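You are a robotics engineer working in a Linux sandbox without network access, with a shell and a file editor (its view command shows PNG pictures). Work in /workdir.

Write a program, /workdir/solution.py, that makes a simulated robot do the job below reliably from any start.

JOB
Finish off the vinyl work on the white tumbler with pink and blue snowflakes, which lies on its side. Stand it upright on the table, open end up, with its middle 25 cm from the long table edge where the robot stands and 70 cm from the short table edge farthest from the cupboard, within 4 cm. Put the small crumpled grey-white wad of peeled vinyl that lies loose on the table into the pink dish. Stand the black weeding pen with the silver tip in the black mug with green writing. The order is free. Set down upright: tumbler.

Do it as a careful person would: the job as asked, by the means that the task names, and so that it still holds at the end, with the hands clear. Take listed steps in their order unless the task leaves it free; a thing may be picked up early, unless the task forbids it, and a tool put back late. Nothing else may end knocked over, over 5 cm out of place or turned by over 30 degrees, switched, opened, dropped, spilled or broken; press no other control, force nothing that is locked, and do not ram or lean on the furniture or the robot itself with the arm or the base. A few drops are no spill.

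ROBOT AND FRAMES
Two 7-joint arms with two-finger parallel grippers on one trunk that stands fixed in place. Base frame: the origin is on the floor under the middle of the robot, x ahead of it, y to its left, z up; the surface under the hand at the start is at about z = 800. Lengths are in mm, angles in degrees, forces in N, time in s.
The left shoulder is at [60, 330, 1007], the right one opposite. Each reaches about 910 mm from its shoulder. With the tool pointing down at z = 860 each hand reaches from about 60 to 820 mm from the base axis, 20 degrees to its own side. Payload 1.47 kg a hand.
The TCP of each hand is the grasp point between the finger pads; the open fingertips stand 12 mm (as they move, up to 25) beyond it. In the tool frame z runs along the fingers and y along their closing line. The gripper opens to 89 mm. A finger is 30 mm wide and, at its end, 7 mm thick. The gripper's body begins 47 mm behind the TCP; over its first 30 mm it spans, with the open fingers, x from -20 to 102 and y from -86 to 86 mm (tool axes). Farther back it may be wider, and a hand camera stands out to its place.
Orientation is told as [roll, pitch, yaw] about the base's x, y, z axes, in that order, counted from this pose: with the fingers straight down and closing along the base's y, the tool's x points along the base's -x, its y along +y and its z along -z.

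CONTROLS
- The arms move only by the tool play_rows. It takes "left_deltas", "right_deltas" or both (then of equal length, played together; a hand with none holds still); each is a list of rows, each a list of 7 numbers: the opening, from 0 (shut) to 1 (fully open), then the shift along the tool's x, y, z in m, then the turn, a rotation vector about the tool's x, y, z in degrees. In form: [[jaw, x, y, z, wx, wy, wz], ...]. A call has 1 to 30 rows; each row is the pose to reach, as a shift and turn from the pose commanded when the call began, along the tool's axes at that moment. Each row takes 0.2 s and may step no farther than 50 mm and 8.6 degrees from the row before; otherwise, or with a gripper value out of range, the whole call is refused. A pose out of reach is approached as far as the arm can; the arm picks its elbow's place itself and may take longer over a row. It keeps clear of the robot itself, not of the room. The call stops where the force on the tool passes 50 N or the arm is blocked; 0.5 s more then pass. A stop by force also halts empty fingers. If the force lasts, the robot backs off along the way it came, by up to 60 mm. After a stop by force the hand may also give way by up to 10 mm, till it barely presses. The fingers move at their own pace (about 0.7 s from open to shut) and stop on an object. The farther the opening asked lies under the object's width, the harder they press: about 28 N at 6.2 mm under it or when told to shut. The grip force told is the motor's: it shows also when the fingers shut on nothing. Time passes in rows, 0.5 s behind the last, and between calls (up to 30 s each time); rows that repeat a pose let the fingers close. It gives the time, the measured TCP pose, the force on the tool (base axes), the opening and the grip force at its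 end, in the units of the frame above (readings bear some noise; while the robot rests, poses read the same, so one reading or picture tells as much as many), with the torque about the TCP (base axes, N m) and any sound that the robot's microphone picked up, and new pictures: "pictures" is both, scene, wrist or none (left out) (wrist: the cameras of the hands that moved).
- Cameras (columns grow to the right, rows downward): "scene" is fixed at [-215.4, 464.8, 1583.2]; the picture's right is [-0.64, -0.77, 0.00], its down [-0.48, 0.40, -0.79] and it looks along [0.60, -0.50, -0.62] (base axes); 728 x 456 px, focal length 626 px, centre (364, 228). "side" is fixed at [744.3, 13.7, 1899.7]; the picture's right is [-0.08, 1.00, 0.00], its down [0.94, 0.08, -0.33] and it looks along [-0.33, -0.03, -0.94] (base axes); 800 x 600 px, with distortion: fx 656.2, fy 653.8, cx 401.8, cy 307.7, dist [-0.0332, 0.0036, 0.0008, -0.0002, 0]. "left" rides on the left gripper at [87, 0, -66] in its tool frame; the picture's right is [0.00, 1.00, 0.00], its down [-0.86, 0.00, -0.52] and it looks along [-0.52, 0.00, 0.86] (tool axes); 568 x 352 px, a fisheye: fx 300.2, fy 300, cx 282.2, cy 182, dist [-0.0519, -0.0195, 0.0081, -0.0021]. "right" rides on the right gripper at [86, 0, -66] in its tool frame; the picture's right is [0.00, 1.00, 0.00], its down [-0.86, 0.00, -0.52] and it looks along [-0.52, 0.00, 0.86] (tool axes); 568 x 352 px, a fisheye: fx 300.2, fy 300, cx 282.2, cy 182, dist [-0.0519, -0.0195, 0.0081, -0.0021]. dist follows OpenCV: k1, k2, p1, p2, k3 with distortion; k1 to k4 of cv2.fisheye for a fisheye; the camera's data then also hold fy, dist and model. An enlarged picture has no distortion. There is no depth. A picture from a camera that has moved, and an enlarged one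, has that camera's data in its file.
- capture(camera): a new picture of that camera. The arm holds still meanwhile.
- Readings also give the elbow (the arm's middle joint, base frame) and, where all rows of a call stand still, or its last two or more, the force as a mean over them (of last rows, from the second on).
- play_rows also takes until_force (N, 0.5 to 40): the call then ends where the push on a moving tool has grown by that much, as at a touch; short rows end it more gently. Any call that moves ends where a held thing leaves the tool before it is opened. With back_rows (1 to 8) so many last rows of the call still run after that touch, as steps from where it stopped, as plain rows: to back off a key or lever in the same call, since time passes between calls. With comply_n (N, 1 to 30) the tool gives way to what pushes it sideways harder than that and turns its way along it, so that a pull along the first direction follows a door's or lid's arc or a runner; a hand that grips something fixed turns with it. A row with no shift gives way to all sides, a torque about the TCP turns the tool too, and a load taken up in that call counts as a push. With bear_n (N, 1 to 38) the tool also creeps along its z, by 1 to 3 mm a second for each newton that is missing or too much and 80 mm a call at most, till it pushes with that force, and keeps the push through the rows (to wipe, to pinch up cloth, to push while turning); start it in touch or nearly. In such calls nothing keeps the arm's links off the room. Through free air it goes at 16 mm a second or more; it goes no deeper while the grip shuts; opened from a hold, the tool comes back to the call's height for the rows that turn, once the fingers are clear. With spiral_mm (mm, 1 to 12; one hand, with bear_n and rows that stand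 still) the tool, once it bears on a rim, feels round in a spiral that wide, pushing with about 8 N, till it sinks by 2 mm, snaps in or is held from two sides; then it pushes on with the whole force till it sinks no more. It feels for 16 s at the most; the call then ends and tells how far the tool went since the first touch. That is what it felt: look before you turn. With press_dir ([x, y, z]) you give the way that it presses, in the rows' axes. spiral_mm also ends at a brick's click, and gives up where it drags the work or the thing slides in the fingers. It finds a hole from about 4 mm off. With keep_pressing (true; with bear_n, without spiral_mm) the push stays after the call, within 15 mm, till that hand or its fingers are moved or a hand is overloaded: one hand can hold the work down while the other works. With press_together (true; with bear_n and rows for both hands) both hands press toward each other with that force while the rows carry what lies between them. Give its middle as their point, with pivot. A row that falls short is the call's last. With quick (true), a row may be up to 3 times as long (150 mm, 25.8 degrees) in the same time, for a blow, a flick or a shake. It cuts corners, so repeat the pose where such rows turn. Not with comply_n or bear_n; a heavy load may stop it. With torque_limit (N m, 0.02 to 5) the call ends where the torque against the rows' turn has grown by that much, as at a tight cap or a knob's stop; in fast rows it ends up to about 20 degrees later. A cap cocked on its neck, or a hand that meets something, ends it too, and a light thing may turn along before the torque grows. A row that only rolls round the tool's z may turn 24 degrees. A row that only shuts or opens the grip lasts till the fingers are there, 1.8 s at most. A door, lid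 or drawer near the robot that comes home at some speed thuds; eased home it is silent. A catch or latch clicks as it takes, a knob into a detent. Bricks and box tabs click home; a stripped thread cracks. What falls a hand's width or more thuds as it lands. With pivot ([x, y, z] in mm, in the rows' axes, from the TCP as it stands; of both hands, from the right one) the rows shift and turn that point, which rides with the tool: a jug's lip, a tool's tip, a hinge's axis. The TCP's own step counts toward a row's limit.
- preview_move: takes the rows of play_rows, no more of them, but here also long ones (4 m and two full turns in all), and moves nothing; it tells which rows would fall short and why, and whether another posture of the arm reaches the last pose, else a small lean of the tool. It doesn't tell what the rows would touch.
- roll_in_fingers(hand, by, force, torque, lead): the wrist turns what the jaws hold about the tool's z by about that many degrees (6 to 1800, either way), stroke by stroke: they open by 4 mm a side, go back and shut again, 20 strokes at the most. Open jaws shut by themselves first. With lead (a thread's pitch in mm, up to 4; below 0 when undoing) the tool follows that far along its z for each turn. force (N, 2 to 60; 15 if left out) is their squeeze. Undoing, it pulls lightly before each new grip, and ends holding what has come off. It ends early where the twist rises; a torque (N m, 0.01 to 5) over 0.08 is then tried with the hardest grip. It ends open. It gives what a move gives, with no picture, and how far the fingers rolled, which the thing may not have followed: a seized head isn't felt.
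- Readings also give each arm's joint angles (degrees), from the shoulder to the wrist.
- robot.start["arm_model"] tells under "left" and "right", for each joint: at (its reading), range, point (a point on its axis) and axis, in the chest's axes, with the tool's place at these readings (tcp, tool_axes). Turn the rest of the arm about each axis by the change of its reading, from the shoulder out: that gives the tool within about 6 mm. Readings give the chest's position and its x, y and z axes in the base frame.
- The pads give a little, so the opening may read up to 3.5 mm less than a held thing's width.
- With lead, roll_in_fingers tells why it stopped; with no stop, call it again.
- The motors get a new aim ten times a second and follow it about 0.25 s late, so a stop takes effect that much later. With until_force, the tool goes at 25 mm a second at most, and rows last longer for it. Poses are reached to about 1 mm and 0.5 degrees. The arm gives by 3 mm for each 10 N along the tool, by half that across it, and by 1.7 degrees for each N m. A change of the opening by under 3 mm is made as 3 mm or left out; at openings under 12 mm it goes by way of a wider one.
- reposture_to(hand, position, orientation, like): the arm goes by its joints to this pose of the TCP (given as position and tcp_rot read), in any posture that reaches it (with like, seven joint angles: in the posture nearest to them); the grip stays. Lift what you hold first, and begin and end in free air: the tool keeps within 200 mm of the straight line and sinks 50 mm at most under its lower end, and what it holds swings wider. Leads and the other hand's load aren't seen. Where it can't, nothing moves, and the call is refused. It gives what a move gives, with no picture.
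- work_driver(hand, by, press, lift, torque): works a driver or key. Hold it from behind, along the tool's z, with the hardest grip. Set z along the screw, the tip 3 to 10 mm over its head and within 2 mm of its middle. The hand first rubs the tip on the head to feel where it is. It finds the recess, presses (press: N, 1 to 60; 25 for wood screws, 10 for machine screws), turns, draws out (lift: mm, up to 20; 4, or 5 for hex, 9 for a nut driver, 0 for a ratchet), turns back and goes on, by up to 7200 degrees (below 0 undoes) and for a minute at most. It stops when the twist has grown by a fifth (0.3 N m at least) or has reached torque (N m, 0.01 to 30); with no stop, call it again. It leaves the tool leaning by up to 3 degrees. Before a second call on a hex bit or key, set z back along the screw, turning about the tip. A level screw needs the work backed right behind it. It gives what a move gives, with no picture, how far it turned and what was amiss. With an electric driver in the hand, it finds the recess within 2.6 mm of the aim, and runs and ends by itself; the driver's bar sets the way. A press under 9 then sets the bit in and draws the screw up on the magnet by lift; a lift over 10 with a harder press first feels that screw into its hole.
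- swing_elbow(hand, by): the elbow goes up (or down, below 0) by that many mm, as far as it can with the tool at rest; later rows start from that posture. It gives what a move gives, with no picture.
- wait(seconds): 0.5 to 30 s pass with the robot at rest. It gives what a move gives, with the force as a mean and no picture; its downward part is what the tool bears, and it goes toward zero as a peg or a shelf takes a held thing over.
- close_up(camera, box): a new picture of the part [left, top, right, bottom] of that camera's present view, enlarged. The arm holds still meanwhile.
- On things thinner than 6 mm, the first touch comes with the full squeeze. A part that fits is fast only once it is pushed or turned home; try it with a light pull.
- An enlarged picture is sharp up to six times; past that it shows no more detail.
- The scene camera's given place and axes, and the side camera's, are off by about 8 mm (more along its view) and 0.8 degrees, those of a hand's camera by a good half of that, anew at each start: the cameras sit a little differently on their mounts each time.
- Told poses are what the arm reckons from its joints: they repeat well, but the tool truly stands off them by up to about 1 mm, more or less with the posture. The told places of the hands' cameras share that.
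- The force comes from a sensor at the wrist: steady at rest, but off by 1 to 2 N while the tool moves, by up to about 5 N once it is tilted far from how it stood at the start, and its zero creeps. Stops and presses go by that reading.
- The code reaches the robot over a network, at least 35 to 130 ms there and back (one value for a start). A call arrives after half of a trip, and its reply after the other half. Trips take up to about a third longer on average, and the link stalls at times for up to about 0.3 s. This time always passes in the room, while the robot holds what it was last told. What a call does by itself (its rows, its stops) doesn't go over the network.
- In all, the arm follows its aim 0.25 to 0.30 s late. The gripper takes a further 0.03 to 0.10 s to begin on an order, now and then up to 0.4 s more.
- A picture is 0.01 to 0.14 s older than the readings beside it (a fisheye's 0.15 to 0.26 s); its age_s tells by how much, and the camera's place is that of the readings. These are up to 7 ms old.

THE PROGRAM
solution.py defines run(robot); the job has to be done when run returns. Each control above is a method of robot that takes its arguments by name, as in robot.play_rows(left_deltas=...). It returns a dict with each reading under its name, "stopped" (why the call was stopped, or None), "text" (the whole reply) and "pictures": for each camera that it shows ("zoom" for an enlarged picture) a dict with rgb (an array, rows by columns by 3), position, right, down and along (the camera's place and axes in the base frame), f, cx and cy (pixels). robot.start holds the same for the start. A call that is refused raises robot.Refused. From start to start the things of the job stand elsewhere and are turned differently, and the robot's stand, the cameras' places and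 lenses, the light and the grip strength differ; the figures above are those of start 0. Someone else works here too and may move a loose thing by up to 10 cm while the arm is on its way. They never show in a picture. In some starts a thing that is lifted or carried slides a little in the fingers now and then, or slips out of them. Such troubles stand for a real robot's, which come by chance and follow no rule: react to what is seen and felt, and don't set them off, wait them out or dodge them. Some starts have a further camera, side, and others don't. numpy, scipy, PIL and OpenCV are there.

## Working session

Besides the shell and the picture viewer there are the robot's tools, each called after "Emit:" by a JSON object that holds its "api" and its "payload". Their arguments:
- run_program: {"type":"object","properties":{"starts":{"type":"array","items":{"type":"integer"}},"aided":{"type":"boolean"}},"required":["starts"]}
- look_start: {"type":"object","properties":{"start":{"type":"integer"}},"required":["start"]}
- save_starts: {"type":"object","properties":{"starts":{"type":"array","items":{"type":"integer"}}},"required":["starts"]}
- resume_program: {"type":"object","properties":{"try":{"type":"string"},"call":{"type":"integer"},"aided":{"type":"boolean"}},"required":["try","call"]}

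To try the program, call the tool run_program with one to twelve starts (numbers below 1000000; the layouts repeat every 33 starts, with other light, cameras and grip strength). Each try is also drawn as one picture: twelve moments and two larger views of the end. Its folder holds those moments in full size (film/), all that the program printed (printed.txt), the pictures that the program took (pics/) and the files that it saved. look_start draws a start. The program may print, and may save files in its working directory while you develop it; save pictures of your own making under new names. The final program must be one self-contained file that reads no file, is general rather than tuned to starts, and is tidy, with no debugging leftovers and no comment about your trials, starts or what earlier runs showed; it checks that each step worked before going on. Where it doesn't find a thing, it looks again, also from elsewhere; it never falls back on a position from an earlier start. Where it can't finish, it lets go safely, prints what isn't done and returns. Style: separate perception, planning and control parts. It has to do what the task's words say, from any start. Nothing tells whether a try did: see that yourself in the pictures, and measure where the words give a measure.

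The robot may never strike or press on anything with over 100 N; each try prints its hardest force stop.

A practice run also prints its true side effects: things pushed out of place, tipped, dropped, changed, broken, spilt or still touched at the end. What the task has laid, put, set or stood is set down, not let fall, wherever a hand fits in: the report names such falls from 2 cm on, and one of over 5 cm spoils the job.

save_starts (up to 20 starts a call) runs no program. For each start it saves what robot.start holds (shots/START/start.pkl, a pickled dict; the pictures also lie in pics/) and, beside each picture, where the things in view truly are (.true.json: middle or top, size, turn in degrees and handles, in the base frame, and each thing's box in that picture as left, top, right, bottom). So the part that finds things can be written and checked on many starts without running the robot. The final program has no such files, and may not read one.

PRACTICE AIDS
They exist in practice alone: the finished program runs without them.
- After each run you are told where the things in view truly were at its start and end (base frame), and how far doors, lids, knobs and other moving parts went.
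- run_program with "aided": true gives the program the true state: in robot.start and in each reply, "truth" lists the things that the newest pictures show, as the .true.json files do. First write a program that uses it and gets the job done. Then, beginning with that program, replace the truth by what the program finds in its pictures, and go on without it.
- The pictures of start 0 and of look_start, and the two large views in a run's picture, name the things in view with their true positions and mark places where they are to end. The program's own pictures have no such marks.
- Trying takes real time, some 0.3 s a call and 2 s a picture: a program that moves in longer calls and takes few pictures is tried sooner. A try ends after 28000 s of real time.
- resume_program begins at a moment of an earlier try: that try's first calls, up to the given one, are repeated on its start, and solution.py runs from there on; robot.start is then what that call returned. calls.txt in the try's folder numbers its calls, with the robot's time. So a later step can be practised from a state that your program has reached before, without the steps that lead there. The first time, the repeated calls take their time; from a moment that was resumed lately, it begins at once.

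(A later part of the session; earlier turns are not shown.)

```bash
cd /workdir && cat src/32_plan.py src/40_control.py
```

```text
# ---------------------------------------------------------------------------
# Planning: grasps, set-downs and the ways between them
# ---------------------------------------------------------------------------

HOVER = 65.0  # how far back the fingers wait over a small thing
NUDGE = 20.0  # how far the dish is slid off a wad that lies under its rim


@dataclass
class Grasp:
    """A way to take a thing; `held` is the thing in the tool's frame.

    An interim grasp serves only to shift the thing to where it can be taken properly.
    """
    cost: float
    pose: Pose
    held: Rod
    opening: float
    width: float
    standoff: float
    interim: bool = False

    @property
    def hover(self):
        return self.pose.backed(self.standoff)


@dataclass
class Put:
    """A way to set a held thing down: straight down by `descent`, on by `nestle`, then away."""
    cost: float
    pose: Pose
    opening: float
    descent: float
    retreat: list
    nestle: np.ndarray = None

    @property
    def hover(self):
        return self.pose.shifted(self.descent * UP)


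def pinch_pose(point, axes, width, floor, gap):
    """The pose whose lowest fingertip edge ends `gap` over the floor, at `point`."""
    slope = axes[2, 0]
    corner = np.array([-np.clip(slope * 30.0, -8.0, 8.0), 0.0, fingertip_reach(width)])
    drop = abs(slope) * (15.0 - abs(corner[0]))
    return Pose(at_height(point, floor + gap + drop) - axes @ corner, axes)


def righted_axes(held, axis, facing):
    """Tool axes that give a held rod this axis, with the fingers toward `facing`."""
    def frame(first, toward):
        second = unit(toward - (toward @ first) * first)
        return np.column_stack([first, second, np.cross(first, second)])
    return frame(axis, heading(facing)) @ frame(held.axis, UP).T


def wad_grasps(scene):
    centre = scene.wad.centre
    ball = Rod(centre - UP * WAD_HEIGHT / 2, UP, WAD_HEIGHT, WAD_HEIGHT / 2)
    ways = ((0, 0.0), (10, 0.0), (-10, 0.0), (20, 0.0), (0, 9.0), (0, -9.0))
    for yaw, (tilt, aside), opening in itertools.product(range(-180, 180, 15), ways, (38, 28)):
        point = centre + aside * heading(yaw)
        pose = pinch_pose(point, tool_axes(yaw, tilt), 16.0, scene.table_z, 1.5)
        cost = 1.5 * abs(tilt) + 3.0 * abs(aside) + 0.03 * abs(yaw) + 1.5 * (38 - opening)
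        cost += 50.0 * scene.hides_wad(pose.backed(HOVER).to_base(CAMERA_PLACE))
        if scene.wad_rolls_at is not None:
            cost += 100.0 * np.cos(np.radians(yaw - scene.wad_rolls_at)) ** 2
        yield Grasp(cost, pose, ball.in_tool(pose), opening, 16.0, HOVER)


def wad_puts(scene, grasp):
    dish, held = scene.dish, grasp.held
    spots = [dish.centre] + [dish.centre + 13.0 * heading(a) for a in range(0, 360, 30)]
    spot = max(spots, key=lambda spot: min(
        [level_distance(spot, scrap.centre) for scrap in dish.scraps] + [40.0]))
    taken_tilt = np.degrees(np.arcsin(grasp.pose.axes[2, 0]))
    for yaw, tilt in itertools.product(range(-180, 180, 15), (0, 10, -10, 20, 30)):
        axes = tool_axes(yaw, tilt)
        pose = pinch_pose(spot, axes, grasp.width, scene.table_z + DISH_FLOOR, 3.0)
        pose = pose.shifted((spot - pose.to_base(held.centre)) * [1, 1, 0])
        cost = 0.7 * abs(tilt - taken_tilt) + 0.4 * abs(tilt)
        yield Put(cost, pose, grasp.width + 11.0, 38.0, [pose.shifted(80.0 * UP)])


def dish_nudges(scene):
    """(cost, poses) by which shut fingers slide the dish off a wad that lies under its rim."""
    centre, wad = scene.dish.centre, scene.wad.centre
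    others = [thing for thing in scene.things(without="dish") if thing is not scene.wad]
    for turn, quarter in itertools.product((0, 20, -20, 40, -40), (90, -90)):
        way = heading(bearing(centre - wad) + turn)
        rim = hoops(centre + NUDGE * way + DISH_HEIGHT * UP, UP, DISH_RADIUS)
        gap = min([scene.inside_table(rim).min()] + [each.distance(rim).min() for each in others])
        if gap > 3.0:
            touch = pinch_pose(centre - (DISH_RADIUS + 9.0) * way, tool_axes(bearing(way) + quarter),
                               0.0, scene.table_z, DISH_HEIGHT - 9.0)
            start = touch.shifted(-9.0 * way)
            yield (0.5 * abs(turn) + 2.0 * max(0.0, 20.0 - gap),
                   (start.shifted(70.0 * UP), start, touch.shifted(NUDGE * way)))


def pen_grasps(scene):
    """Near the rear end and with the camera toward it, so that it is on top in the end."""
    pen = scene.pen
    proper = [(6.0 - lean + (36 - opening) + 0.5 * abs(reach - 102.0), reach, 0, lean, opening, False)
              for lean, opening, reach in itertools.product((6, 0), (36, 26), (102.0, 110.0, 94.0))]
    interim = [(250.0 + abs(lean), reach, flip, lean, 26, True) for lean, flip, reach
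               in itertools.product((0, 20, -20, 35, -35), (0, 180), (75.0, 42.0, 108.0))]
    for cost, reach, flip, lean, opening, is_interim in proper + interim:
        axes = tool_axes(bearing(pen.axis) + flip, -lean)
        pose = pinch_pose(pen.at(reach), axes, 2 * PEN_RADIUS, scene.table_z, 1.2)
        if scene.inside_table(pen.at(reach)) > 6.0:
            yield Grasp(cost, pose, pen.in_tool(pose), opening, 2 * PEN_RADIUS, HOVER, is_interim)


def pen_lay_downs(scene, grasp):
    """Flat on the table again, in the open before the robot."""
    others = scene.things(without="pen") + [scene.clutter] * (scene.clutter is not None)
    puts = []
    for x, y, turn in itertools.product(range(300, 501, 40), range(-240, 241, 40), (0, 60, -60)):
        axes = turn_about(UP, turn) @ grasp.pose.axes
        pose = Pose(at_height((x, y), scene.table_z + PEN_RADIUS) - axes @ grasp.held.centre, axes)
        points = grasp.held.in_base(pose).spheres()[:, :3]
        gap = min([scene.inside_table(points).min() + 40.0]
                  + [thing.distance(points).min() for thing in others])
        cost = 2.0 * max(0.0, 90.0 - gap) + 0.1 * pose.distance_to(grasp.pose) + 0.2 * abs(y)
        puts.append(Put(cost, pose, grasp.opening, 30.0, [pose.backed(grasp.standoff)]))
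    return sorted(puts, key=lambda put: put.cost)[:12]


def pen_puts(scene, grasp):
    """Tip down and leaning; once on the floor it is brought over against the mug's rim."""
    floor = scene.mug.centre + MUG_FLOOR * UP
    for facing, lean in itertools.product(range(-180, 180, 15), (10, 18, 26)):
        axis = UP * np.cos(np.radians(lean)) + heading(facing) * np.sin(np.radians(lean))
        axes = righted_axes(grasp.held, axis, facing)
        rim_offset = (MUG_HEIGHT - MUG_FLOOR) * np.tan(np.radians(lean))
        tip = floor + heading(facing) * (31.0 - rim_offset)
        pose = Pose(tip - axes @ grasp.held.foot, axes)
        back = pose.backed(45.0)
        yield Put(2.0 * (lean - 10), pose, 32.0, MUG_HEIGHT + 22.0,
                  [back, back.shifted(90.0 * UP)], nestle=4.0 * heading(facing) + 0.7 * UP)


def tumbler_grasps(scene):
    """Across the middle and with the camera toward the mouth."""
    tumbler = scene.tumbler
    if tumbler.stands:
        ways = [(0.0, 115.0, tool_axes(yaw, 80.0)) for yaw in range(-180, 180, 15)]
    else:
        ways = [(0.7 * (5 - lean), reach, tool_axes(bearing(tumbler.axis), -lean))
                for lean, reach in itertools.product((5, 0, -10), (110.0, 125.0, 95.0))]
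    for cost, reach, axes in ways:
        pose = Pose(tumbler.at(reach), axes).backed(5.0)
        yield Grasp(cost + 0.8 * abs(reach - 110.0), pose, tumbler.in_tool(pose), FULL_OPENING,
                    2 * TUMBLER_RADIUS, 85.0)


def tumbler_puts(scene, grasp):
    goal = scene.tumbler_goal()
    others = scene.things(without="tumbler")

    def crowding(spot):
        gaps = [thing.distance(spot + 20.0 * UP) - TUMBLER_RADIUS for thing in others]
        return 3.0 * max(0.0, 15.0 - min(gaps, default=1e3)) + level_distance(spot, goal)
    spots = [goal + r * heading(a) for r in (0.0, 12.0, 24.0) for a in range(0, 360, 30)]
    spot = min(spots, key=crowding)
    for facing in range(-180, 180, 15):
        axes = righted_axes(grasp.held, UP, facing)
        pose = Pose(spot - axes @ grasp.held.foot, axes)
        back = pose.backed(85.0)
        yield Put(0.0, pose, FULL_OPENING, 30.0, [back, back.shifted(110.0 * UP)], nestle=-1.0 * UP)


GRASPS = {"wad": wad_grasps, "pen": pen_grasps, "tumbler": tumbler_grasps}
PUTS = {"wad": wad_puts, "pen": pen_puts, "tumbler": tumbler_puts}
TURN_COSTS = {"wad": 0.04, "pen": 0.08, "tumbler": 0.15}
CARRY_STEPS = {"wad": 16.0, "pen": 40.0, "tumbler": 40.0}


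def aimed(axes, target, distance):
    """The pose with these axes whose camera looks at the target from a distance."""
    along = axes @ turn_about([0, 1, 0], -CAMERA_TILT) @ UP
    return Pose(target - distance * along - axes @ CAMERA_PLACE, axes)


def densely(start, poses, length=40.0, angle=7.5):
    path = [start]
    for pose in poses:
        path += path[-1].steps_to(pose, length, angle)
    return path[1:]


class Planner:
    """Chooses among the candidates, given where both arms now stand."""

    TRAVEL_HEIGHT = 295.0  # of the hand's lowest part over the table

    def __init__(self, start, scene):
        self.arms = {side: Arm(start, side) for side in SIDES}
        self.scene = scene
        self.failed = []  # (side, pose) of grasps and set-downs that came to nothing
        self.rest = {side: self.arms[side].posture(self.rest_pose(side)) for side in SIDES}

    def rest_pose(self, side):
        outward = 1.0 if side == "left" else -1.0
        return Pose(np.array([340.0, 600.0 * outward, NOMINAL_TABLE_Z + 340.0]),
                    tool_axes(35.0 * outward, 15.0))

    def room(self, side, without=None, idle_joints=None):
        """The room for one hand; the other arm rests unless its joints are given."""
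        arm = self.arms[other_side(side)]
        joints = self.rest[other_side(side)] if idle_joints is None else idle_joints
        hand = placed(hand_spheres(FULL_OPENING), [arm.forward(joints)[0]])
        idle = np.vstack([arm.spheres(joints), hand[hand[:, 3] > 10.0]])
        return Room(self.scene, self.arms, idle, without)

    def path_cost(self, side, room, joints, path, spheres, least=3.0):
        """Cost of a dense path and the posture at its end."""
        cost = room.cost(placed(spheres, path), least)
        arm = self.arms[side]
        postures = arm.follow(joints, path) if np.isfinite(cost) else None
        if postures is None:
            return np.inf, None
        links = np.vstack([arm.spheres(posture)[:3] for posture in postures[::2]])
        tight = max(0.0, 25.0 - min(arm.room(posture) for posture in postures))
        return cost + 0.5 * room.cost(links, -25.0) + 1.5 * tight, postures[-1]

    def carry_path(self, start, held, put, height, step):
        """From `start` to over the set-down, with the held thing's underside at a height."""
        def raised(pose):
            lacking = self.scene.table_z + height - held.in_base(pose).lowest
            return pose.shifted(max(0.0, lacking) * UP)
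        lifted = raised(start)
        across = [raised(pose) for pose in lifted.steps_to(put.hover, 30.0, 6.0)]
        return densely(start, [lifted] + across + [put.hover], step)

    def put(self, name, side, grasp, start, joints, tries=10):
        """The best (cost, put, carry path) for a thing that is held at `start`."""
        room = self.room(side, without=name)
        loaded = np.vstack([hand_spheres(grasp.width), grasp.held.spheres()])
        ranked = []
        for put in (pen_lay_downs if grasp.interim else PUTS[name])(self.scene, grasp):
            away = densely(put.pose, put.retreat, 25.0)
            cost = (put.cost + TURN_COSTS[name] * start.angle_to(put.pose) + self.misgiving(side, put.pose)
                    + room.cost(placed(hand_spheres(put.opening), [put.pose] + away), 1.0))
            if np.isfinite(cost) and self.arms[side].may_reach(put.pose):
                ranked.append((cost, put, away))
        ranked.sort(key=lambda entry: entry[0])
        best = (np.inf, None, None)
        for cost, put, away in ranked:
            if cost >= best[0] or (tries <= 0 and best[1]):
                break
            tries -= 1
            for height in (30.0, 45.0, 70.0, 115.0):
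                path = self.carry_path(start, grasp.held, put, height, CARRY_STEPS[name])
                aloft = [pose for pose in path if grasp.held.in_base(pose).lowest
                         > self.scene.table_z + 15.0] or path[-1:]
                if room.gap(placed(loaded, aloft)) < (12.0 if height < 100.0 else 3.0):
                    continue
                whole = path + densely(put.hover, [put.pose]) + away
                extra, _ = self.path_cost(side, room, joints, whole, hand_spheres(grasp.width), 1.0)
                if cost + extra < best[0]:
                    best = (cost + extra, put, path)
                break
        return best

    def pick(self, name, tries=5):
        """The best (side, grasp) after which the thing can also be set down."""
        ranked = []
        for side in SIDES:
            room = self.room(side, without=name)
            for grasp in GRASPS[name](self.scene):
                if not self.arms[side].may_reach(grasp.hover):
                    continue
                way = densely(grasp.hover, [grasp.pose], 20.0)
                cost = (grasp.cost + self.misgiving(side, grasp.pose)
                        + room.cost(placed(hand_spheres(grasp.opening), way)))
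                if np.isfinite(cost):
                    ranked.append((cost, side, grasp, room, way))
        ranked.sort(key=lambda entry: entry[0])
        best, left = (np.inf, None, None), dict.fromkeys(SIDES, tries)
        for cost, side, grasp, room, way in ranked:
            if cost >= best[0] or left[side] <= (0 if best[1] else -3 * tries):
                continue
            posture = self.arms[side].posture(grasp.hover)
            if posture is None:
                continue
            extra, posture = self.path_cost(side, room, posture, way, hand_spheres(grasp.opening))
            if posture is None:
                continue
            left[side] -= 1
            cost += extra + self.put(name, side, grasp, grasp.pose, posture, tries=4)[0]
            if cost < best[0]:
                best = (cost, side, grasp)
        return best[1:]

    def nudge(self):
        """The best (side, poses) to slide the dish off the wad."""
        best = (np.inf, None, None)
        for side, (cost, poses) in itertools.product(SIDES, dish_nudges(self.scene)):
            posture = self.arms[side].posture(poses[0])
            if posture is not None:
                extra, _ = self.path_cost(side, self.room(side, without="dish"), posture,
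                                          densely(poses[0], poses[1:], 20.0), hand_spheres(0.0))
                best = min(best, (cost + extra + self.misgiving(side, poses[1]), side, poses),
                           key=lambda entry: entry[0])
        return best[1:]

    def misgiving(self, side, pose):
        """Cost of working close in front of the other shoulder, or as has failed before."""
        shoulder = self.arms[other_side(side)].shoulder
        failures = sum(hand == side and pose.distance_to(other) < 25.0 and pose.angle_to(other) < 40.0
                       for hand, other in self.failed)
        return 0.25 * max(0.0, 380.0 - level_distance(pose.p, shoulder)) + 60.0 * failures

    def high_pose(self, side, pose):
        """A pose with the same axes, within easy reach and over all on the table."""
        shoulder = self.arms[side].shoulder
        wrist = pose.backed(245.0).p
        offset = (wrist - shoulder) * [1, 1, 0]
        distance = np.linalg.norm(offset)
        shift = unit(offset) * (np.clip(distance, 280.0, 430.0) - distance)
        spheres = placed(hand_spheres(FULL_OPENING), [pose])
        lowest = (spheres[:, 2] - spheres[:, 3]).min()
        return pose.shifted(shift + max(0.0, self.scene.table_z + self.TRAVEL_HEIGHT - lowest) * UP)

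    def escapes(self, side, start, joints, opening, idle_joints):
        """Short paths that take the empty hand out of a tight place, best first."""
        room, spheres = self.room(side, idle_joints=idle_joints), hand_spheres(opening)
        least = min(10.0, room.gap(placed(spheres, [start])) - 3.0)
        upright = tool_axes(bearing(start.axes[:, 0] + start.axes[:, 2]), 25.0)
        outward = unit((start.p - self.arms[side].shoulder) * [1, 1, 0])
        ends = [Pose(start.p + rise * UP + reach * outward, axes)
                for axes in (upright, start.axes) for rise in (110.0, 50.0)
                for reach in (0.0, 80.0, -80.0)]
        for end in ends:
            path = densely(start, [end])
            if room.gap(placed(spheres, path)) >= least and self.arms[side].follow(joints, path):
                yield path

    def route(self, side, start, joints, goal, opening, idle_joints, may_glide):
        """Legs that take the empty hand to `goal`: dense paths or (pose, posture) jumps."""
        arm = self.arms[side]
        room = self.room(side, idle_joints=idle_joints)
        spheres = hand_spheres(opening)
        least = min(15.0, room.gap(placed(spheres, [start, goal])) - 3.0)
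        wanted = arm.posture(goal)
        if wanted is None:
            return None

        def ending(posture, path):
            if not np.isfinite(room.cost(placed(spheres, path), least)):
                return None
            postures = arm.follow(posture, path)
            return postures and postures[-1]

        def ways(low):
            high = self.high_pose(side, low)
            return [[low.shifted(rise * UP), high] for rise in (120.0, 60.0, 0.0)]

        ends = room.cost(placed(spheres, [start, goal]), least)
        over = [start.shifted(90.0 * UP), goal.shifted(90.0 * UP)]
        glides = ([], over, [self.high_pose(side, start), self.high_pose(side, goal)])
        for via in glides if may_glide else ():
            path = densely(start, via + [goal])
            if room.cost(placed(spheres, path), least) <= ends + 10.0:
                posture = ending(joints, path)
                if posture is not None and np.abs(posture - wanted).max() < 25.0:
                    return [path]
        entry = self.high_pose(side, goal)
        posture = arm.posture(entry)
        if posture is None:
            return None
        ups = (densely(start, way) for way in ways(start))
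        downs = (densely(entry, [way[0], goal]) for way in ways(goal))
        up = next((path for path in ups if ending(joints, path) is not None), None)
        down = next((path for path in downs if ending(posture, path) is not None), None)
        return up and down and [up, (entry, posture), down]

    def viewpoints(self, target, distance, looks):
        """Reachable (cost, side, pose) that aim a hand's camera at `target`.

        `looks(outward)` gives the (cost, yaw, tilt) to try for an arm that reaches that way.
        """
        for side, arm in self.arms.items():
            room = self.room(side)
            for cost, yaw, tilt in looks(bearing(target - arm.shoulder)):
                pose = aimed(tool_axes(yaw, tilt), target, distance)
                cost += room.cost(placed(hand_spheres(FULL_OPENING), [pose]), 20.0)
                posture = arm.posture(pose) if np.isfinite(cost) else None
                if posture is not None:
                    cost += (room.cost(arm.spheres(posture)[:3], 0.0) + self.misgiving(side, pose)
                             + max(0.0, 25.0 - arm.room(posture)))
                    if np.isfinite(cost):
                        yield cost, side, pose


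# ---------------------------------------------------------------------------
# Control
# ---------------------------------------------------------------------------

class Setback(Exception):
    """A step did not work out."""


class Hands:
    """Turns poses into robot calls and keeps the newest readings."""

    ROWS_PER_CALL = 30
    JAW_STEP = 3.5

    def __init__(self, robot):
        self.robot = robot
        self.readings = dict(robot.start)
        self.opening = {side: self.width(side) for side in SIDES}

    def note(self, reply):
        self.readings.update(reply)
        return reply

    def pose(self, side):
        return read_pose(self.readings, side)

    def joints(self, side):
        return np.array(self.readings[f"{side}_joint angles"], float)

    def width(self, side):
        return float(self.readings[f"{side}_grip_width"])

    def squeeze(self, side):
        return float(self.readings[f"{side}_finger_force"])

    def upward_force(self, side):
        return float(self.readings[f"{side}_ft_force"][2])

    def is_at(self, side, pose):
        return self.pose(side).distance_to(pose) < 5.0 and self.pose(side).angle_to(pose) < 3.0

    def rows(self, side, path):
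        start = self.pose(side)
        jaw = float(np.clip(self.opening[side] / FULL_OPENING, 0.0, 1.0))
        rows = [[jaw, *(start.to_tool(pose.p) / 1000.0),
                 *(turn_between(start.axes, pose.axes) @ start.axes)] for pose in path]
        return {f"{side}_deltas": np.array(rows).tolist()}

    def play(self, side, path, **options):
        """Follows a dense path; gives the reason if the robot stopped on the way."""
        while path:
            start = self.pose(side)
            path = start.steps_to(path[0], 45.0, 8.0) + path[1:]
            rows = list(itertools.takewhile(lambda pose: start.angle_to(pose) < 150.0,
                                            path[:self.ROWS_PER_CALL]))
            reply = self.note(self.robot.play_rows(**self.rows(side, rows), **options))
            if reply["stopped"]:
                return reply["stopped"]
            if self.pose(side).distance_to(rows[-1]) > 20.0:
                return "the arm fell short"
            path = path[len(rows):]
        return None

    def move(self, side, pose, step=30.0, **options):
        return self.play(side, self.pose(side).steps_to(pose, step, max(step / 5.0, 1.0)), **options)

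    def can_play(self, side, path):
        """Asks the robot whether it would follow the path to its end."""
        stride = int(np.ceil(len(path) / self.ROWS_PER_CALL))
        try:
            reply = self.robot.preview_move(**self.rows(side, path[::-stride][::-1]))
        except self.robot.Refused:
            return True
        return "would fall short" not in reply["text"]

    def jump(self, side, pose, posture):
        angles = Rotation.from_matrix(pose.axes @ TOOL_DOWN).as_euler("xyz", degrees=True)
        try:
            reply = self.robot.reposture_to(hand=side, position=pose.p.tolist(),
                                            orientation=angles.tolist(), like=posture.tolist())
        except self.robot.Refused as refusal:
            return str(refusal)
        return self.note(reply)["stopped"]

    def lower_to_touch(self, side, pose, force, margin, beyond, step):
        """Comes down on `pose`, slowly within the margin; gives how far over it the touch was."""
        stopped = (self.move(side, pose.shifted(margin * UP), 8.0, until_force=force + 3.0)
                   or self.move(side, pose.shifted(-beyond * UP), step, until_force=force))
        felt = stopped is not None and "force" in stopped
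        return self.pose(side).p[2] - pose.p[2] if felt else None

    def grip(self, side, opening, rows=3):
        self.opening[side] = min(opening, FULL_OPENING)
        return self.play(side, [self.pose(side)] * rows)

    def feel_for(self, side, width):
        """Closes step by step till the fingers meet something of about this width."""
        opening, stopped = min(self.opening[side], width + 3 * self.JAW_STEP), None
        while opening > max(width - 9.0, 6.0) and self.squeeze(side) < 5.0 and not stopped:
            opening -= self.JAW_STEP
            stopped = self.grip(side, opening, rows=1)
        return stopped

    def clamp(self, side):
        """Lets what the fingers have met settle between them, then grips it fully."""
        return self.grip(side, self.width(side) + self.JAW_STEP) or self.grip(side, 0.0)

    def ease_open(self, side, opening):
        for _ in range(2):
            self.grip(side, self.width(side) + self.JAW_STEP)
        self.grip(side, max(opening, self.opening[side]))

    def picture(self, side):
        return self.note(self.robot.capture(camera=side))["pictures"][side]

    def enlarged(self, side, box):
        return self.note(self.robot.close_up(camera=side, box=box))["pictures"]["zoom"]


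class Pilot:
    """Takes the empty hands from place to place."""

    def __init__(self, hands, planner):
        self.hands, self.planner = hands, planner

    def state(self, side):
        return dict(side=side, start=self.hands.pose(side), joints=self.hands.joints(side),
                    opening=self.hands.opening[side],
                    idle_joints=self.hands.joints(other_side(side)))

    def follow(self, side, leg):
        if isinstance(leg, tuple):
            return self.hands.jump(side, *leg) is None
        return self.hands.can_play(side, leg) and self.hands.play(side, leg) is None

    def travel(self, side, goal):
        for attempt in range(3):
            if self.hands.is_at(side, goal):
                break
            if attempt == 2:
                escapes = itertools.islice(self.planner.escapes(**self.state(side)), 4)
                any(self.follow(side, path) for path in escapes)
            legs = self.planner.route(goal=goal, may_glide=attempt != 1, **self.state(side))
            all(self.follow(side, leg) for leg in legs or [])
        return self.hands.is_at(side, goal)

    def rest(self, side):
        return self.travel(side, self.planner.rest_pose(side))

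    def send(self, side, goal):
        """Takes one hand to a goal, with the other out of its way."""
        return self.rest(other_side(side)) and self.travel(side, goal)
```

```bash
cd /workdir && cat src/50_observe.py src/51_job.py
```

```text
# ---------------------------------------------------------------------------
# The job: looking
# ---------------------------------------------------------------------------

FINDERS = {"tumbler": find_lying_tumbler, "dish": find_dish, "mug": find_mug,
           "pen": find_pen, "wad": find_wad}

# To look at a thing: the camera's distance, how far around it to enlarge, the tool's tilts.
FROM_ABOVE, ASLANT = (31, 15, 0, 45), (0, 62, -5)
CLOSE_LOOKS = {"tumbler": (330.0, 145.0, FROM_ABOVE), "dish": (300.0, 80.0, FROM_ABOVE),
               "mug": (320.0, 105.0, ASLANT), "pen": (280.0, 90.0, FROM_ABOVE),
               "wad": (280.0, 47.0, FROM_ABOVE)}

# Places of the left camera (x, y, height over the table, yaw, tilt); the right one mirrors them.
SWEEPS = (((420, 240, 400, -90, 0), (490, 200, 410, 0, 0), (500, 220, 450, 0, 31),
           (700, 190, 420, 0, 31), (640, 520, 400, 15, 31), (330, 760, 400, 45, 31)),
          ((400, 180, 380, -30, 31), (600, 200, 380, -20, 10), (620, 380, 400, 0, 31),
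           (450, 450, 380, 20, 10), (400, 800, 430, 50, 40)))


class Observer:
    """Moves the cameras and keeps the scene up to date."""

    def __init__(self, hands, pilot, planner, scene):
        self.hands, self.pilot, self.planner, self.scene = hands, pilot, planner, scene
        self.cameras = {side: Camera(side) for side in SIDES}
        self.sweeps = itertools.cycle(SWEEPS)
        self.table = Grid(REACH_LOW, REACH_HIGH, 2.0)

    def view(self, side, picture=None):
        picture = picture or self.hands.picture(side)
        return View(picture, self.cameras[side], self.hands.pose(side), self.hands.width(side))

    def view_from(self, side, pose):
        if not self.pilot.send(side, pose):
            return None
        if self.hands.width(side) < FULL_OPENING - 5.0:
            self.hands.grip(side, FULL_OPENING)
        return self.view(side)

    def zoom(self, wide, point, reach):
        half = min(reach / wide.pixel_size(point), wide.height / 2)
        middle = np.clip(wide.pixels(point), half, np.subtract([wide.width, wide.height], half))
        box = [int(value) for value in (*(middle - half), *(middle + half))]
        return self.view(wide.camera.side, self.hands.enlarged(wide.camera.side, box))

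    def views_of(self, target, distance, reach, looks):
        """Wide and enlarged views of a target, each pair from another place."""
        options = [(cost + 0.03 * self.hands.pose(side).distance_to(pose), side, pose)
                   for cost, side, pose in self.planner.viewpoints(target, distance, looks)]
        tried = []
        for _, side, pose in sorted(options, key=lambda option: option[0]):
            if len(tried) < 4 and all(hand != side or pose.angle_to(other) > 18.0
                                      for hand, other in tried):
                tried.append((side, pose))
                wide = self.view_from(side, pose)
                if wide:
                    yield wide, self.zoom(wide, target, reach)

    def look_down(self, target, distance, reach, tilts=FROM_ABOVE, turn=0):
        def looks(outward):
            return [(0.1 * abs(swing - turn) + 3.0 * rank, outward + swing, tilt)
                    for swing in (0, -40, 40, -80, 80) for rank, tilt in enumerate(tilts)]
        for views in self.views_of(target, distance, reach, looks):
            return views
        raise Setback("no camera can be brought over the place")

    def slanted_views(self, target, reach, toward, leeway, is_hidden=lambda eye: False):
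        """Enlarged views of a target from cameras that stand off toward about this bearing."""
        distance = CLOSE_LOOKS["wad"][0]

        def looks(outward):
            for (flip, tilt), swing in itertools.product(((0, -10), (180, 72)),
                                                         np.linspace(-leeway, leeway, 5)):
                yaw = toward + flip + swing
                eye = aimed(tool_axes(yaw, tilt), target, distance).to_base(CAMERA_PLACE)
                cost = 0.1 * abs(swing) + 0.05 * abs(wrap(yaw - outward)) + 50.0 * is_hidden(eye)
                yield cost, yaw, tilt
        return (close for _, close in self.views_of(target, distance, reach, looks))

    def sweep(self):
        """Views of the whole table, from other places than the last time."""
        views, stops = [self.view(side) for side in SIDES], next(self.sweeps)
        for side, sign in zip(SIDES, (1.0, -1.0)):
            for x, y, height, yaw, tilt in stops:
                axes = tool_axes(sign * yaw, tilt)
                place = np.array([x, sign * y, self.scene.table_z + height])
                views.append(self.view_from(side, Pose(place - axes @ CAMERA_PLACE, axes)))
        return [view for view in views if view]

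    def survey(self):
        """Learns the cameras' mounts, the table and roughly where things are."""
        scene, views = self.scene, []
        for _ in SWEEPS:
            views += self.sweep()
            for _ in range(2):
                scene.table_z = calibrate(views, self.cameras, scene.table_z)
            scene.long_edge, scene.short_edge = find_edges(views, scene.table_z)
            for name, finder in FINDERS.items():
                setattr(scene, name, finder(views, self.table, scene))
            if scene.short_edge and len(scene.things()) == len(FINDERS):
                break
        scene.clutter = Clutter(views, scene)

    def examine(self, name, guess):
        """Looks for a thing at and around a guess; gives the close view that fixed its place."""
        distance, reach, tilts = CLOSE_LOOKS[name]
        turns = [0, 80, -80]
        for _ in range(5):
            target = guess.centre + (MUG_HEIGHT / 2 * UP if name == "mug" else 0.0)
            try:
                wide, close = self.look_down(target, distance, reach, tilts, turns[0])
            except Setback:
                break
            found = FINDERS[name]([close], Grid.around(target, 1.3 * reach, reach / 90.0), self.scene)
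            if found and level_distance(found.centre, target) < 0.3 * reach:
                setattr(self.scene, name, found)
                return close if name != "wad" or self.lies_on_table(found, close) else None
            around = Grid.around(target, 260.0, 1.5)
            found = found or FINDERS[name]([wide], around, self.scene)
            if name == "tumbler" and not found and self.sees_tumbler_standing(wide, around):
                return close
            if not found or level_distance(found.centre, target) < 0.3 * reach:
                turns.pop(0)
            guess = found or guess
            setattr(self.scene, name, guess)
            if not turns:
                break
        return None

    def lies_on_table(self, wad, first):
        """Whether a look from another side bears out that it is no raised look-alike."""
        scene, offset = self.scene, wad.centre - first.position
        leeway = 180 if np.hypot(*offset[:2]) < 0.1 * abs(offset[2]) else 90
        highest = 1.0 if scene.clutter.surrounds(wad.centre) else 15.0
        for close in self.slanted_views(wad.centre, 47.0, bearing(offset), leeway, scene.hides_wad):
            found = find_wad([close], Grid.around(wad.centre, 40.0, 0.5), scene, expected=True)
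            if found:
                return (level_distance(found.centre, wad.centre) < 20.0
                        and parallax_rise(first, wad.centre, close, found.centre) < highest)
        return False

    def locate(self, name):
        """Fixes a thing's place: where it was last seen or else anywhere on the table."""
        scene, guess = self.scene, getattr(self.scene, name)
        close = guess and self.examine(name, guess)
        for _ in SWEEPS:
            overview = [] if close else self.sweep()
            while not close and len(scene.look_alikes) < 3:
                guess = FINDERS[name](overview, self.table, scene)
                if guess is None:
                    break
                close = self.examine(name, guess)
                scene.look_alikes.append(guess)
            scene.look_alikes = []
        if not close:
            raise Setback(f"the {name} was not found")
        return close

    def sees_tumbler_standing(self, view, grid):
        """Follows up a hint in a view by a look from straight above."""
        hint = find_standing_tumbler([view], grid, self.scene)
        if hint is None:
            return False
        self.scene.tumbler = hint
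        top, _ = self.look_down(hint.at(hint.length), 250.0, 70.0)
        found = find_standing_tumbler([top], Grid.around(hint.foot, 100.0, 2.0), self.scene)
        self.scene.tumbler = found or hint
        return found is not None

    def tell_ends_apart(self):
        """Makes the lying tumbler's closed end its foot."""
        for tumbler in (self.scene.tumbler, self.scene.tumbler.reversed()):
            def looks(_, inward=bearing(tumbler.axis)):
                return [(abs(tilt - best) + 0.5 * abs(swing), inward + flip + swing, tilt)
                        for flip, best, tilts in ((0, 75, (85, 75, 68)), (180, -12, (-15, -8)))
                        for tilt in tilts for swing in (0, -20, 20, -35, 35)]
            for _, close in itertools.islice(self.views_of(tumbler.foot, 300.0, 60.0, looks), 2):
                is_open = foot_is_open(close, tumbler)
                if is_open is not None:
                    tumbler = tumbler.reversed() if is_open else tumbler
                    self.scene.tumbler = Rod(tumbler.at(TUMBLER_WRAP - TUMBLER_LENGTH), tumbler.axis,
                                             TUMBLER_LENGTH, TUMBLER_RADIUS)
                    return
        raise Setback("the tumbler's open end can't be told from its bottom")

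    def look_into_dish(self):
        """Gives the grey wads that lie in the dish."""
        pink, grey = dish_contents(self.locate("dish"), self.scene.dish)
        self.scene.dish.scraps = pink + grey
        return grey

    def sees_wad_under_rim(self):
        """Looks under the dish's rim from one side after the other."""
        scene = self.scene
        nearest = bearing(scene.wad.centre - scene.dish.centre) if scene.wad else 180.0
        for outward in nearest + np.array([0.0, 90.0, -90.0, 180.0]):
            spot = scene.dish.centre + DISH_RADIUS * heading(outward)
            close = next(self.slanted_views(spot, 60.0, outward, 40), None)
            found = close and find_wad_under_rim(close, scene)
            if found:
                scene.wad = found
                return True
        return False

    def prepare(self, name):
        """Finds a thing and the place where it is to go; gives the close view of the thing."""
        if name == "wad":
            self.look_into_dish()
        elif name == "pen":
            self.locate("mug")
        elif self.scene.short_edge is None:
            raise Setback("the table's edges were not found")
        close = self.locate(name)
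        if name == "tumbler" and not self.scene.tumbler.stands:
            self.tell_ends_apart()
        return close

    def confirm(self, name, before, view):
        """Makes sure that a thing is still under the hand; gives a small correction of its place."""
        thing = getattr(self.scene, name)
        if name == "tumbler":
            if shows_print(view, thing) if thing.stands else tumbler_is_unmoved(before, view, thing):
                return np.zeros(3)
        elif name == "wad":
            found = find_wad([view], Grid.around(thing.centre, 32.0, 0.5), self.scene, expected=True)
            if found and level_distance(found.centre, thing.centre) < 12.0:
                return (found.centre - thing.centre) * [1, 1, 0]
        else:
            found = find_pen([view], Grid.around(thing.centre, 120.0, 1.0), self.scene)
            if (found and level_distance(found.centre, thing.centre) < 12.0
                    and abs(found.axis @ thing.axis) > 0.99):
                shift = (found.centre - thing.centre) * [1, 1, 0]
                return shift - (shift @ thing.axis) * thing.axis
        raise Setback(f"the {name} is no longer where it was")

    def dish_has_moved(self, view):
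        dish = self.scene.dish
        found = find_dish([view], Grid.around(dish.centre, 180.0, 1.5), self.scene)
        if found is None:
            raise Setback("the dish is no longer where it was")
        if level_distance(found.centre, dish.centre) < 6.0:
            return False
        self.scene.dish = dish.moved_to(found.centre)
        return True

    def mug_is_unmoved(self, view):
        centre, sharpness = fit_rim([view], self.scene.mug.centre)
        return sharpness > 0.33 and level_distance(centre, self.scene.mug.centre) < 7.0

    def is_in_place(self, name):
        """Looks whether a thing is where the job wants it."""
        scene = self.scene
        if name == "wad":
            return bool(self.look_into_dish())
        if name == "pen":
            for _ in range(2):
                _, top = self.look_down(scene.mug.centre + MUG_HEIGHT * UP, 270.0, 70.0)
                if self.mug_is_unmoved(top):
                    return pen_is_in_mug(top, scene.mug)
                self.locate("mug")
            return False
        goal = scene.tumbler_goal()
        top, _ = self.look_down(goal + TUMBLER_LENGTH * UP, 250.0, 70.0)
        found = find_standing_tumbler([top], Grid.around(goal, 100.0, 2.0), scene)
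        scene.tumbler = found or scene.tumbler
        return found is not None and level_distance(found.foot, goal) < GOAL_TOLERANCE - 10.0


# ---------------------------------------------------------------------------
# The job: doing
# ---------------------------------------------------------------------------

STEPS = {"wad": "put the wad of vinyl into the pink dish",
         "pen": "stand the weeding pen in the black mug",
         "tumbler": "stand the tumbler upright at its place"}
HELD_WIDTHS = {"wad": (5.0, 27.0), "pen": (9.5, 18.0), "tumbler": (68.0, 79.0)}


class Transfer:
    """One try to take a thing and set it down at its place."""

    def __init__(self, job, name):
        self.hands, self.pilot, self.planner = job.hands, job.pilot, job.planner
        self.observer, self.scene, self.name = job.observer, job.scene, name
        self.side = self.grasp = self.gripped_view = None
        self.trail = []

    @property
    def pose(self):
        return self.hands.pose(self.side)

    @property
    def thing(self):
        return self.grasp.held.in_base(self.pose)

    def view(self):
        return self.observer.view(self.side)

    def state(self):
        return dict(name=self.name, side=self.side, grasp=self.grasp, start=self.pose,
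                    joints=self.hands.joints(self.side))

    def pinches(self):
        """Whether anything at all is between the shut fingers."""
        if self.hands.opening[self.side] > 0.0:
            return False
        if self.hands.squeeze(self.side) < 15.0:
            self.hands.grip(self.side, 0.0)
        return self.hands.width(self.side) > 2.0

    def holds(self):
        low, high = HELD_WIDTHS[self.name]
        return self.pinches() and low < self.hands.width(self.side) < high

    def passed(self, path):
        """The part of a path up to where the hand is."""
        pose = self.pose
        return path[:1 + np.argmin([pose.distance_to(each) + pose.angle_to(each) for each in path])]

    def run(self):
        before = self.observer.prepare(self.name)
        self.side, self.grasp = self.planner.pick(self.name)
        if self.grasp is None:
            raise Setback(f"no hand can take the {self.name} where it is")
        self.planner.failed.append((self.side, self.grasp.pose))
        self.hands.opening[self.side] = self.grasp.opening
        if not self.pilot.send(self.side, self.grasp.hover):
            raise Setback(f"the hand did not get to the {self.name}")
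        try:
            self.take(before)
            self.planner.failed.pop()
            self.carry(densely(self.pose, [self.pose.shifted(30.0 * UP)], 10.0))
            {"wad": self.put_wad, "pen": self.put_pen, "tumbler": self.put_tumbler}[self.name]()
        except Exception:
            self.let_go()
            raise

    def take(self, before):
        hands, side, grasp = self.hands, self.side, self.grasp
        hands.grip(side, grasp.opening)
        over = self.view()
        grasp.pose = grasp.pose.shifted(self.observer.confirm(self.name, before, over))
        hands.move(side, grasp.hover)
        if self.name == "tumbler":
            if (hands.move(side, grasp.pose, 8.0, until_force=6.0)
                    or not tumbler_is_unmoved(over, self.view(), self.scene.tumbler)):
                raise Setback("the tumbler did not come between the fingers")
        else:
            height = hands.lower_to_touch(side, grasp.pose, 2.0, margin=5.0, beyond=9.0, step=0.6)
            if height is None or height > 4.5:
                raise Setback(f"the fingers did not get down beside the {self.name}")
            hands.move(side, self.pose.shifted(1.6 * UP))
        try:
            self.close_fingers()
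        except Setback:
            hands.opening[side] = grasp.opening
            raise
        self.trail = [self.pose]
        if self.name == "tumbler":
            grasp.held = self.scene.tumbler.in_tool(self.pose).centred()
            self.gripped_view = self.view()

    def close_fingers(self):
        """A wad that pushes the fingers up would squirt out: it is taken crosswise instead."""
        hands, side, scene = self.hands, self.side, self.scene
        unloaded = hands.upward_force(side)
        stopped = hands.feel_for(side, self.grasp.width)
        if self.name == "wad":
            rolls = stopped or hands.upward_force(side) > unloaded + 1.5
            if rolls and scene.wad_rolls_at is None:
                scene.wad_rolls_at = bearing(self.pose.axes[:, 0])
                raise Setback("the wad began to roll between the fingers")
            scene.wad_rolls_at = None
        if stopped or hands.clamp(side) or not self.holds():
            raise Setback(f"the fingers did not close on the {self.name}")

    def carry(self, path):
        """Follows a path with the thing; tells whether the hand got to its end."""
        stopped = self.hands.play(self.side, path)
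        self.trail += self.passed(path)
        self.check_hold()
        if stopped and "held thing" not in stopped:
            raise Setback(f"the way with the {self.name} was blocked")
        return not stopped

    def check_hold(self):
        if not self.holds():
            raise Setback(f"the {self.name} slipped out of the fingers")

    def carry_to_place(self):
        """Carries the thing to over its place; gives the set-down from there."""
        for _ in range(5):
            _, put, path = self.planner.put(**self.state())
            if put is None:
                break
            self.planner.failed.append((self.side, put.pose))
            if self.hands.can_play(self.side, path + densely(put.hover, [put.pose] + put.retreat)):
                arrived = self.carry(path)
                self.planner.failed.pop()
                if arrived:
                    return put
        raise Setback(f"there is no way to the place of the {self.name}")

    def set_down(self, put, force, beyond, highest):
        """Lowers the thing till it is borne, lets it go and takes the hand away."""
        height = self.hands.lower_to_touch(self.side, put.pose, force, 14.0, beyond, step=1.0)
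        self.check_hold()
        if height is None and not beyond and self.hands.is_at(self.side, put.pose):
            height = 0.0
        if height is None or height > highest:
            raise Setback(f"the {self.name} did not come down at its place")
        if put.nestle is not None:
            self.hands.move(self.side, self.pose.shifted(put.nestle), 1.5, until_force=5.0)
        if self.grasp.interim:
            setattr(self.scene, self.name, self.thing)
        else:
            self.scene.put_in_place(self.name, self.thing)
        self.hands.ease_open(self.side, put.opening)
        offset = self.pose.p - put.pose.p
        away = [pose.shifted(offset) for pose in put.retreat]
        self.hands.play(self.side, densely(self.pose, away, 15.0))

    def put_wad(self):
        put = self.carry_to_place()
        if self.observer.dish_has_moved(self.view()):
            put = self.carry_to_place()
        self.set_down(put, force=3.0, beyond=0.0, highest=16.0)

    def put_pen(self):
        if not self.grasp.interim:
            error = pen_end_error(self.view(), self.thing)
            if error is not None and abs(error) > 12.0:
                raise Setback("the pen has shifted in the fingers")
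        self.set_down(self.carry_to_place(), force=3.0, beyond=7.0, highest=45.0)

    def put_tumbler(self):
        put, gripped = self.carry_to_place(), self.grasp.held
        held = tumbler_in_hand(self.gripped_view, self.view(), gripped)
        if np.linalg.norm(held.foot - gripped.foot) > 10.0:
            self.grasp.held = held
            put = self.carry_to_place()
        self.set_down(put, force=4.0, beyond=13.0, highest=45.0)

    def lay_back(self):
        """Feels its way back with the thing to where it lay."""
        rest = self.trail[0]
        for rise in (0.0, 40.0):
            way = [pose.shifted(rise * UP) for pose in self.passed(self.trail)[::-1]
                   if pose.distance_to(rest) > 45.0]
            stopped = self.hands.play(self.side, way, until_force=12.0)
            if not self.pinches():
                return
            if not stopped:
                break
        self.hands.lower_to_touch(self.side, rest, 3.0, margin=14.0, beyond=5.0, step=1.0)
        self.hands.ease_open(self.side, self.grasp.opening)

    def let_go(self):
        """Frees the fingers without dropping anything, and takes the hand away."""
        hands, side, grasp = self.hands, self.side, self.grasp
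        if self.trail:
            if self.pinches():
                self.lay_back()
            lying = self.thing.lying_on(self.scene.table_z)
            setattr(self.scene, self.name, Wad(lying.centre) if self.name == "wad" else lying)
        if hands.opening[side] > 0.0 and self.pose.distance_to(grasp.pose) <= grasp.standoff + 15.0:
            hands.grip(side, hands.opening[side])
            hands.move(side, grasp.hover, 15.0)
        else:
            hands.move(side, self.pose.shifted(130.0 * UP), 15.0)


class Job:
    ROUNDS, TRIES, NUDGES = 3, 4, 2

    def __init__(self, robot):
        self.scene = Scene()
        self.hands = Hands(robot)
        self.planner = Planner(robot.start, self.scene)
        self.pilot = Pilot(self.hands, self.planner)
        self.observer = Observer(self.hands, self.pilot, self.planner, self.scene)
        self.troubles = (Setback, robot.Refused)
        self.handled, self.done, self.doubted = set(), set(), set()
        self.nudges = 0

    def check(self, name):
        self.doubted.discard(name)
        self.done.discard(name)
        if self.observer.is_in_place(name):
            self.scene.put_in_place(name, getattr(self.scene, name))
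            self.done.add(name)

    def free_wad(self):
        """Slides the dish a little way off a wad that has rolled under its rim."""
        hands = self.hands
        if self.nudges == self.NUDGES or not self.observer.sees_wad_under_rim():
            return
        side, poses = self.planner.nudge()
        if poses is None:
            raise Setback("the dish can't be slid off the wad")
        hover, start, end = poses
        if not self.pilot.send(side, hover):
            raise Setback("the hand did not get to the dish")
        hands.grip(side, 0.0)
        if not hands.move(side, start, 8.0, until_force=3.0):
            self.nudges += 1
            hands.move(side, end, 2.0, until_force=6.0)
            hands.move(side, start, 10.0)
        hands.move(side, hover, 15.0)
        hands.grip(side, FULL_OPENING)

    def succeeds(self, step, *arguments):
        try:
            step(*arguments)
        except self.troubles as trouble:
            print(f"Setback: {trouble}")
            return False
        return True

    def attempt(self, name):
        transfer = Transfer(self, name)
        smooth = self.succeeds(transfer.run)
        if transfer.trail:
            self.handled.add(name)
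            if not smooth:
                self.doubted |= self.done
        if name in self.handled:
            self.succeeds(self.check, name)
        if (name == "wad" and name not in self.done and self.scene.dish and not transfer.trail
                and (transfer.grasp is None or self.scene.wad_is_under_rim())):
            self.succeeds(self.free_wad)

    def work(self):
        self.observer.survey()
        for _ in range(self.ROUNDS):
            for name, _ in itertools.product(STEPS, range(self.TRIES)):
                if name not in self.done:
                    self.attempt(name)
            for name in sorted(self.doubted):
                self.succeeds(self.check, name)

    def finish(self):
        for side in SIDES:
            self.pilot.rest(side)
        for name in STEPS:
            print(f"{'Done' if name in self.done else 'NOT done'}: {STEPS[name]}")


def run(robot):
    job = Job(robot)
    try:
        job.work()
    finally:
        job.finish()
```

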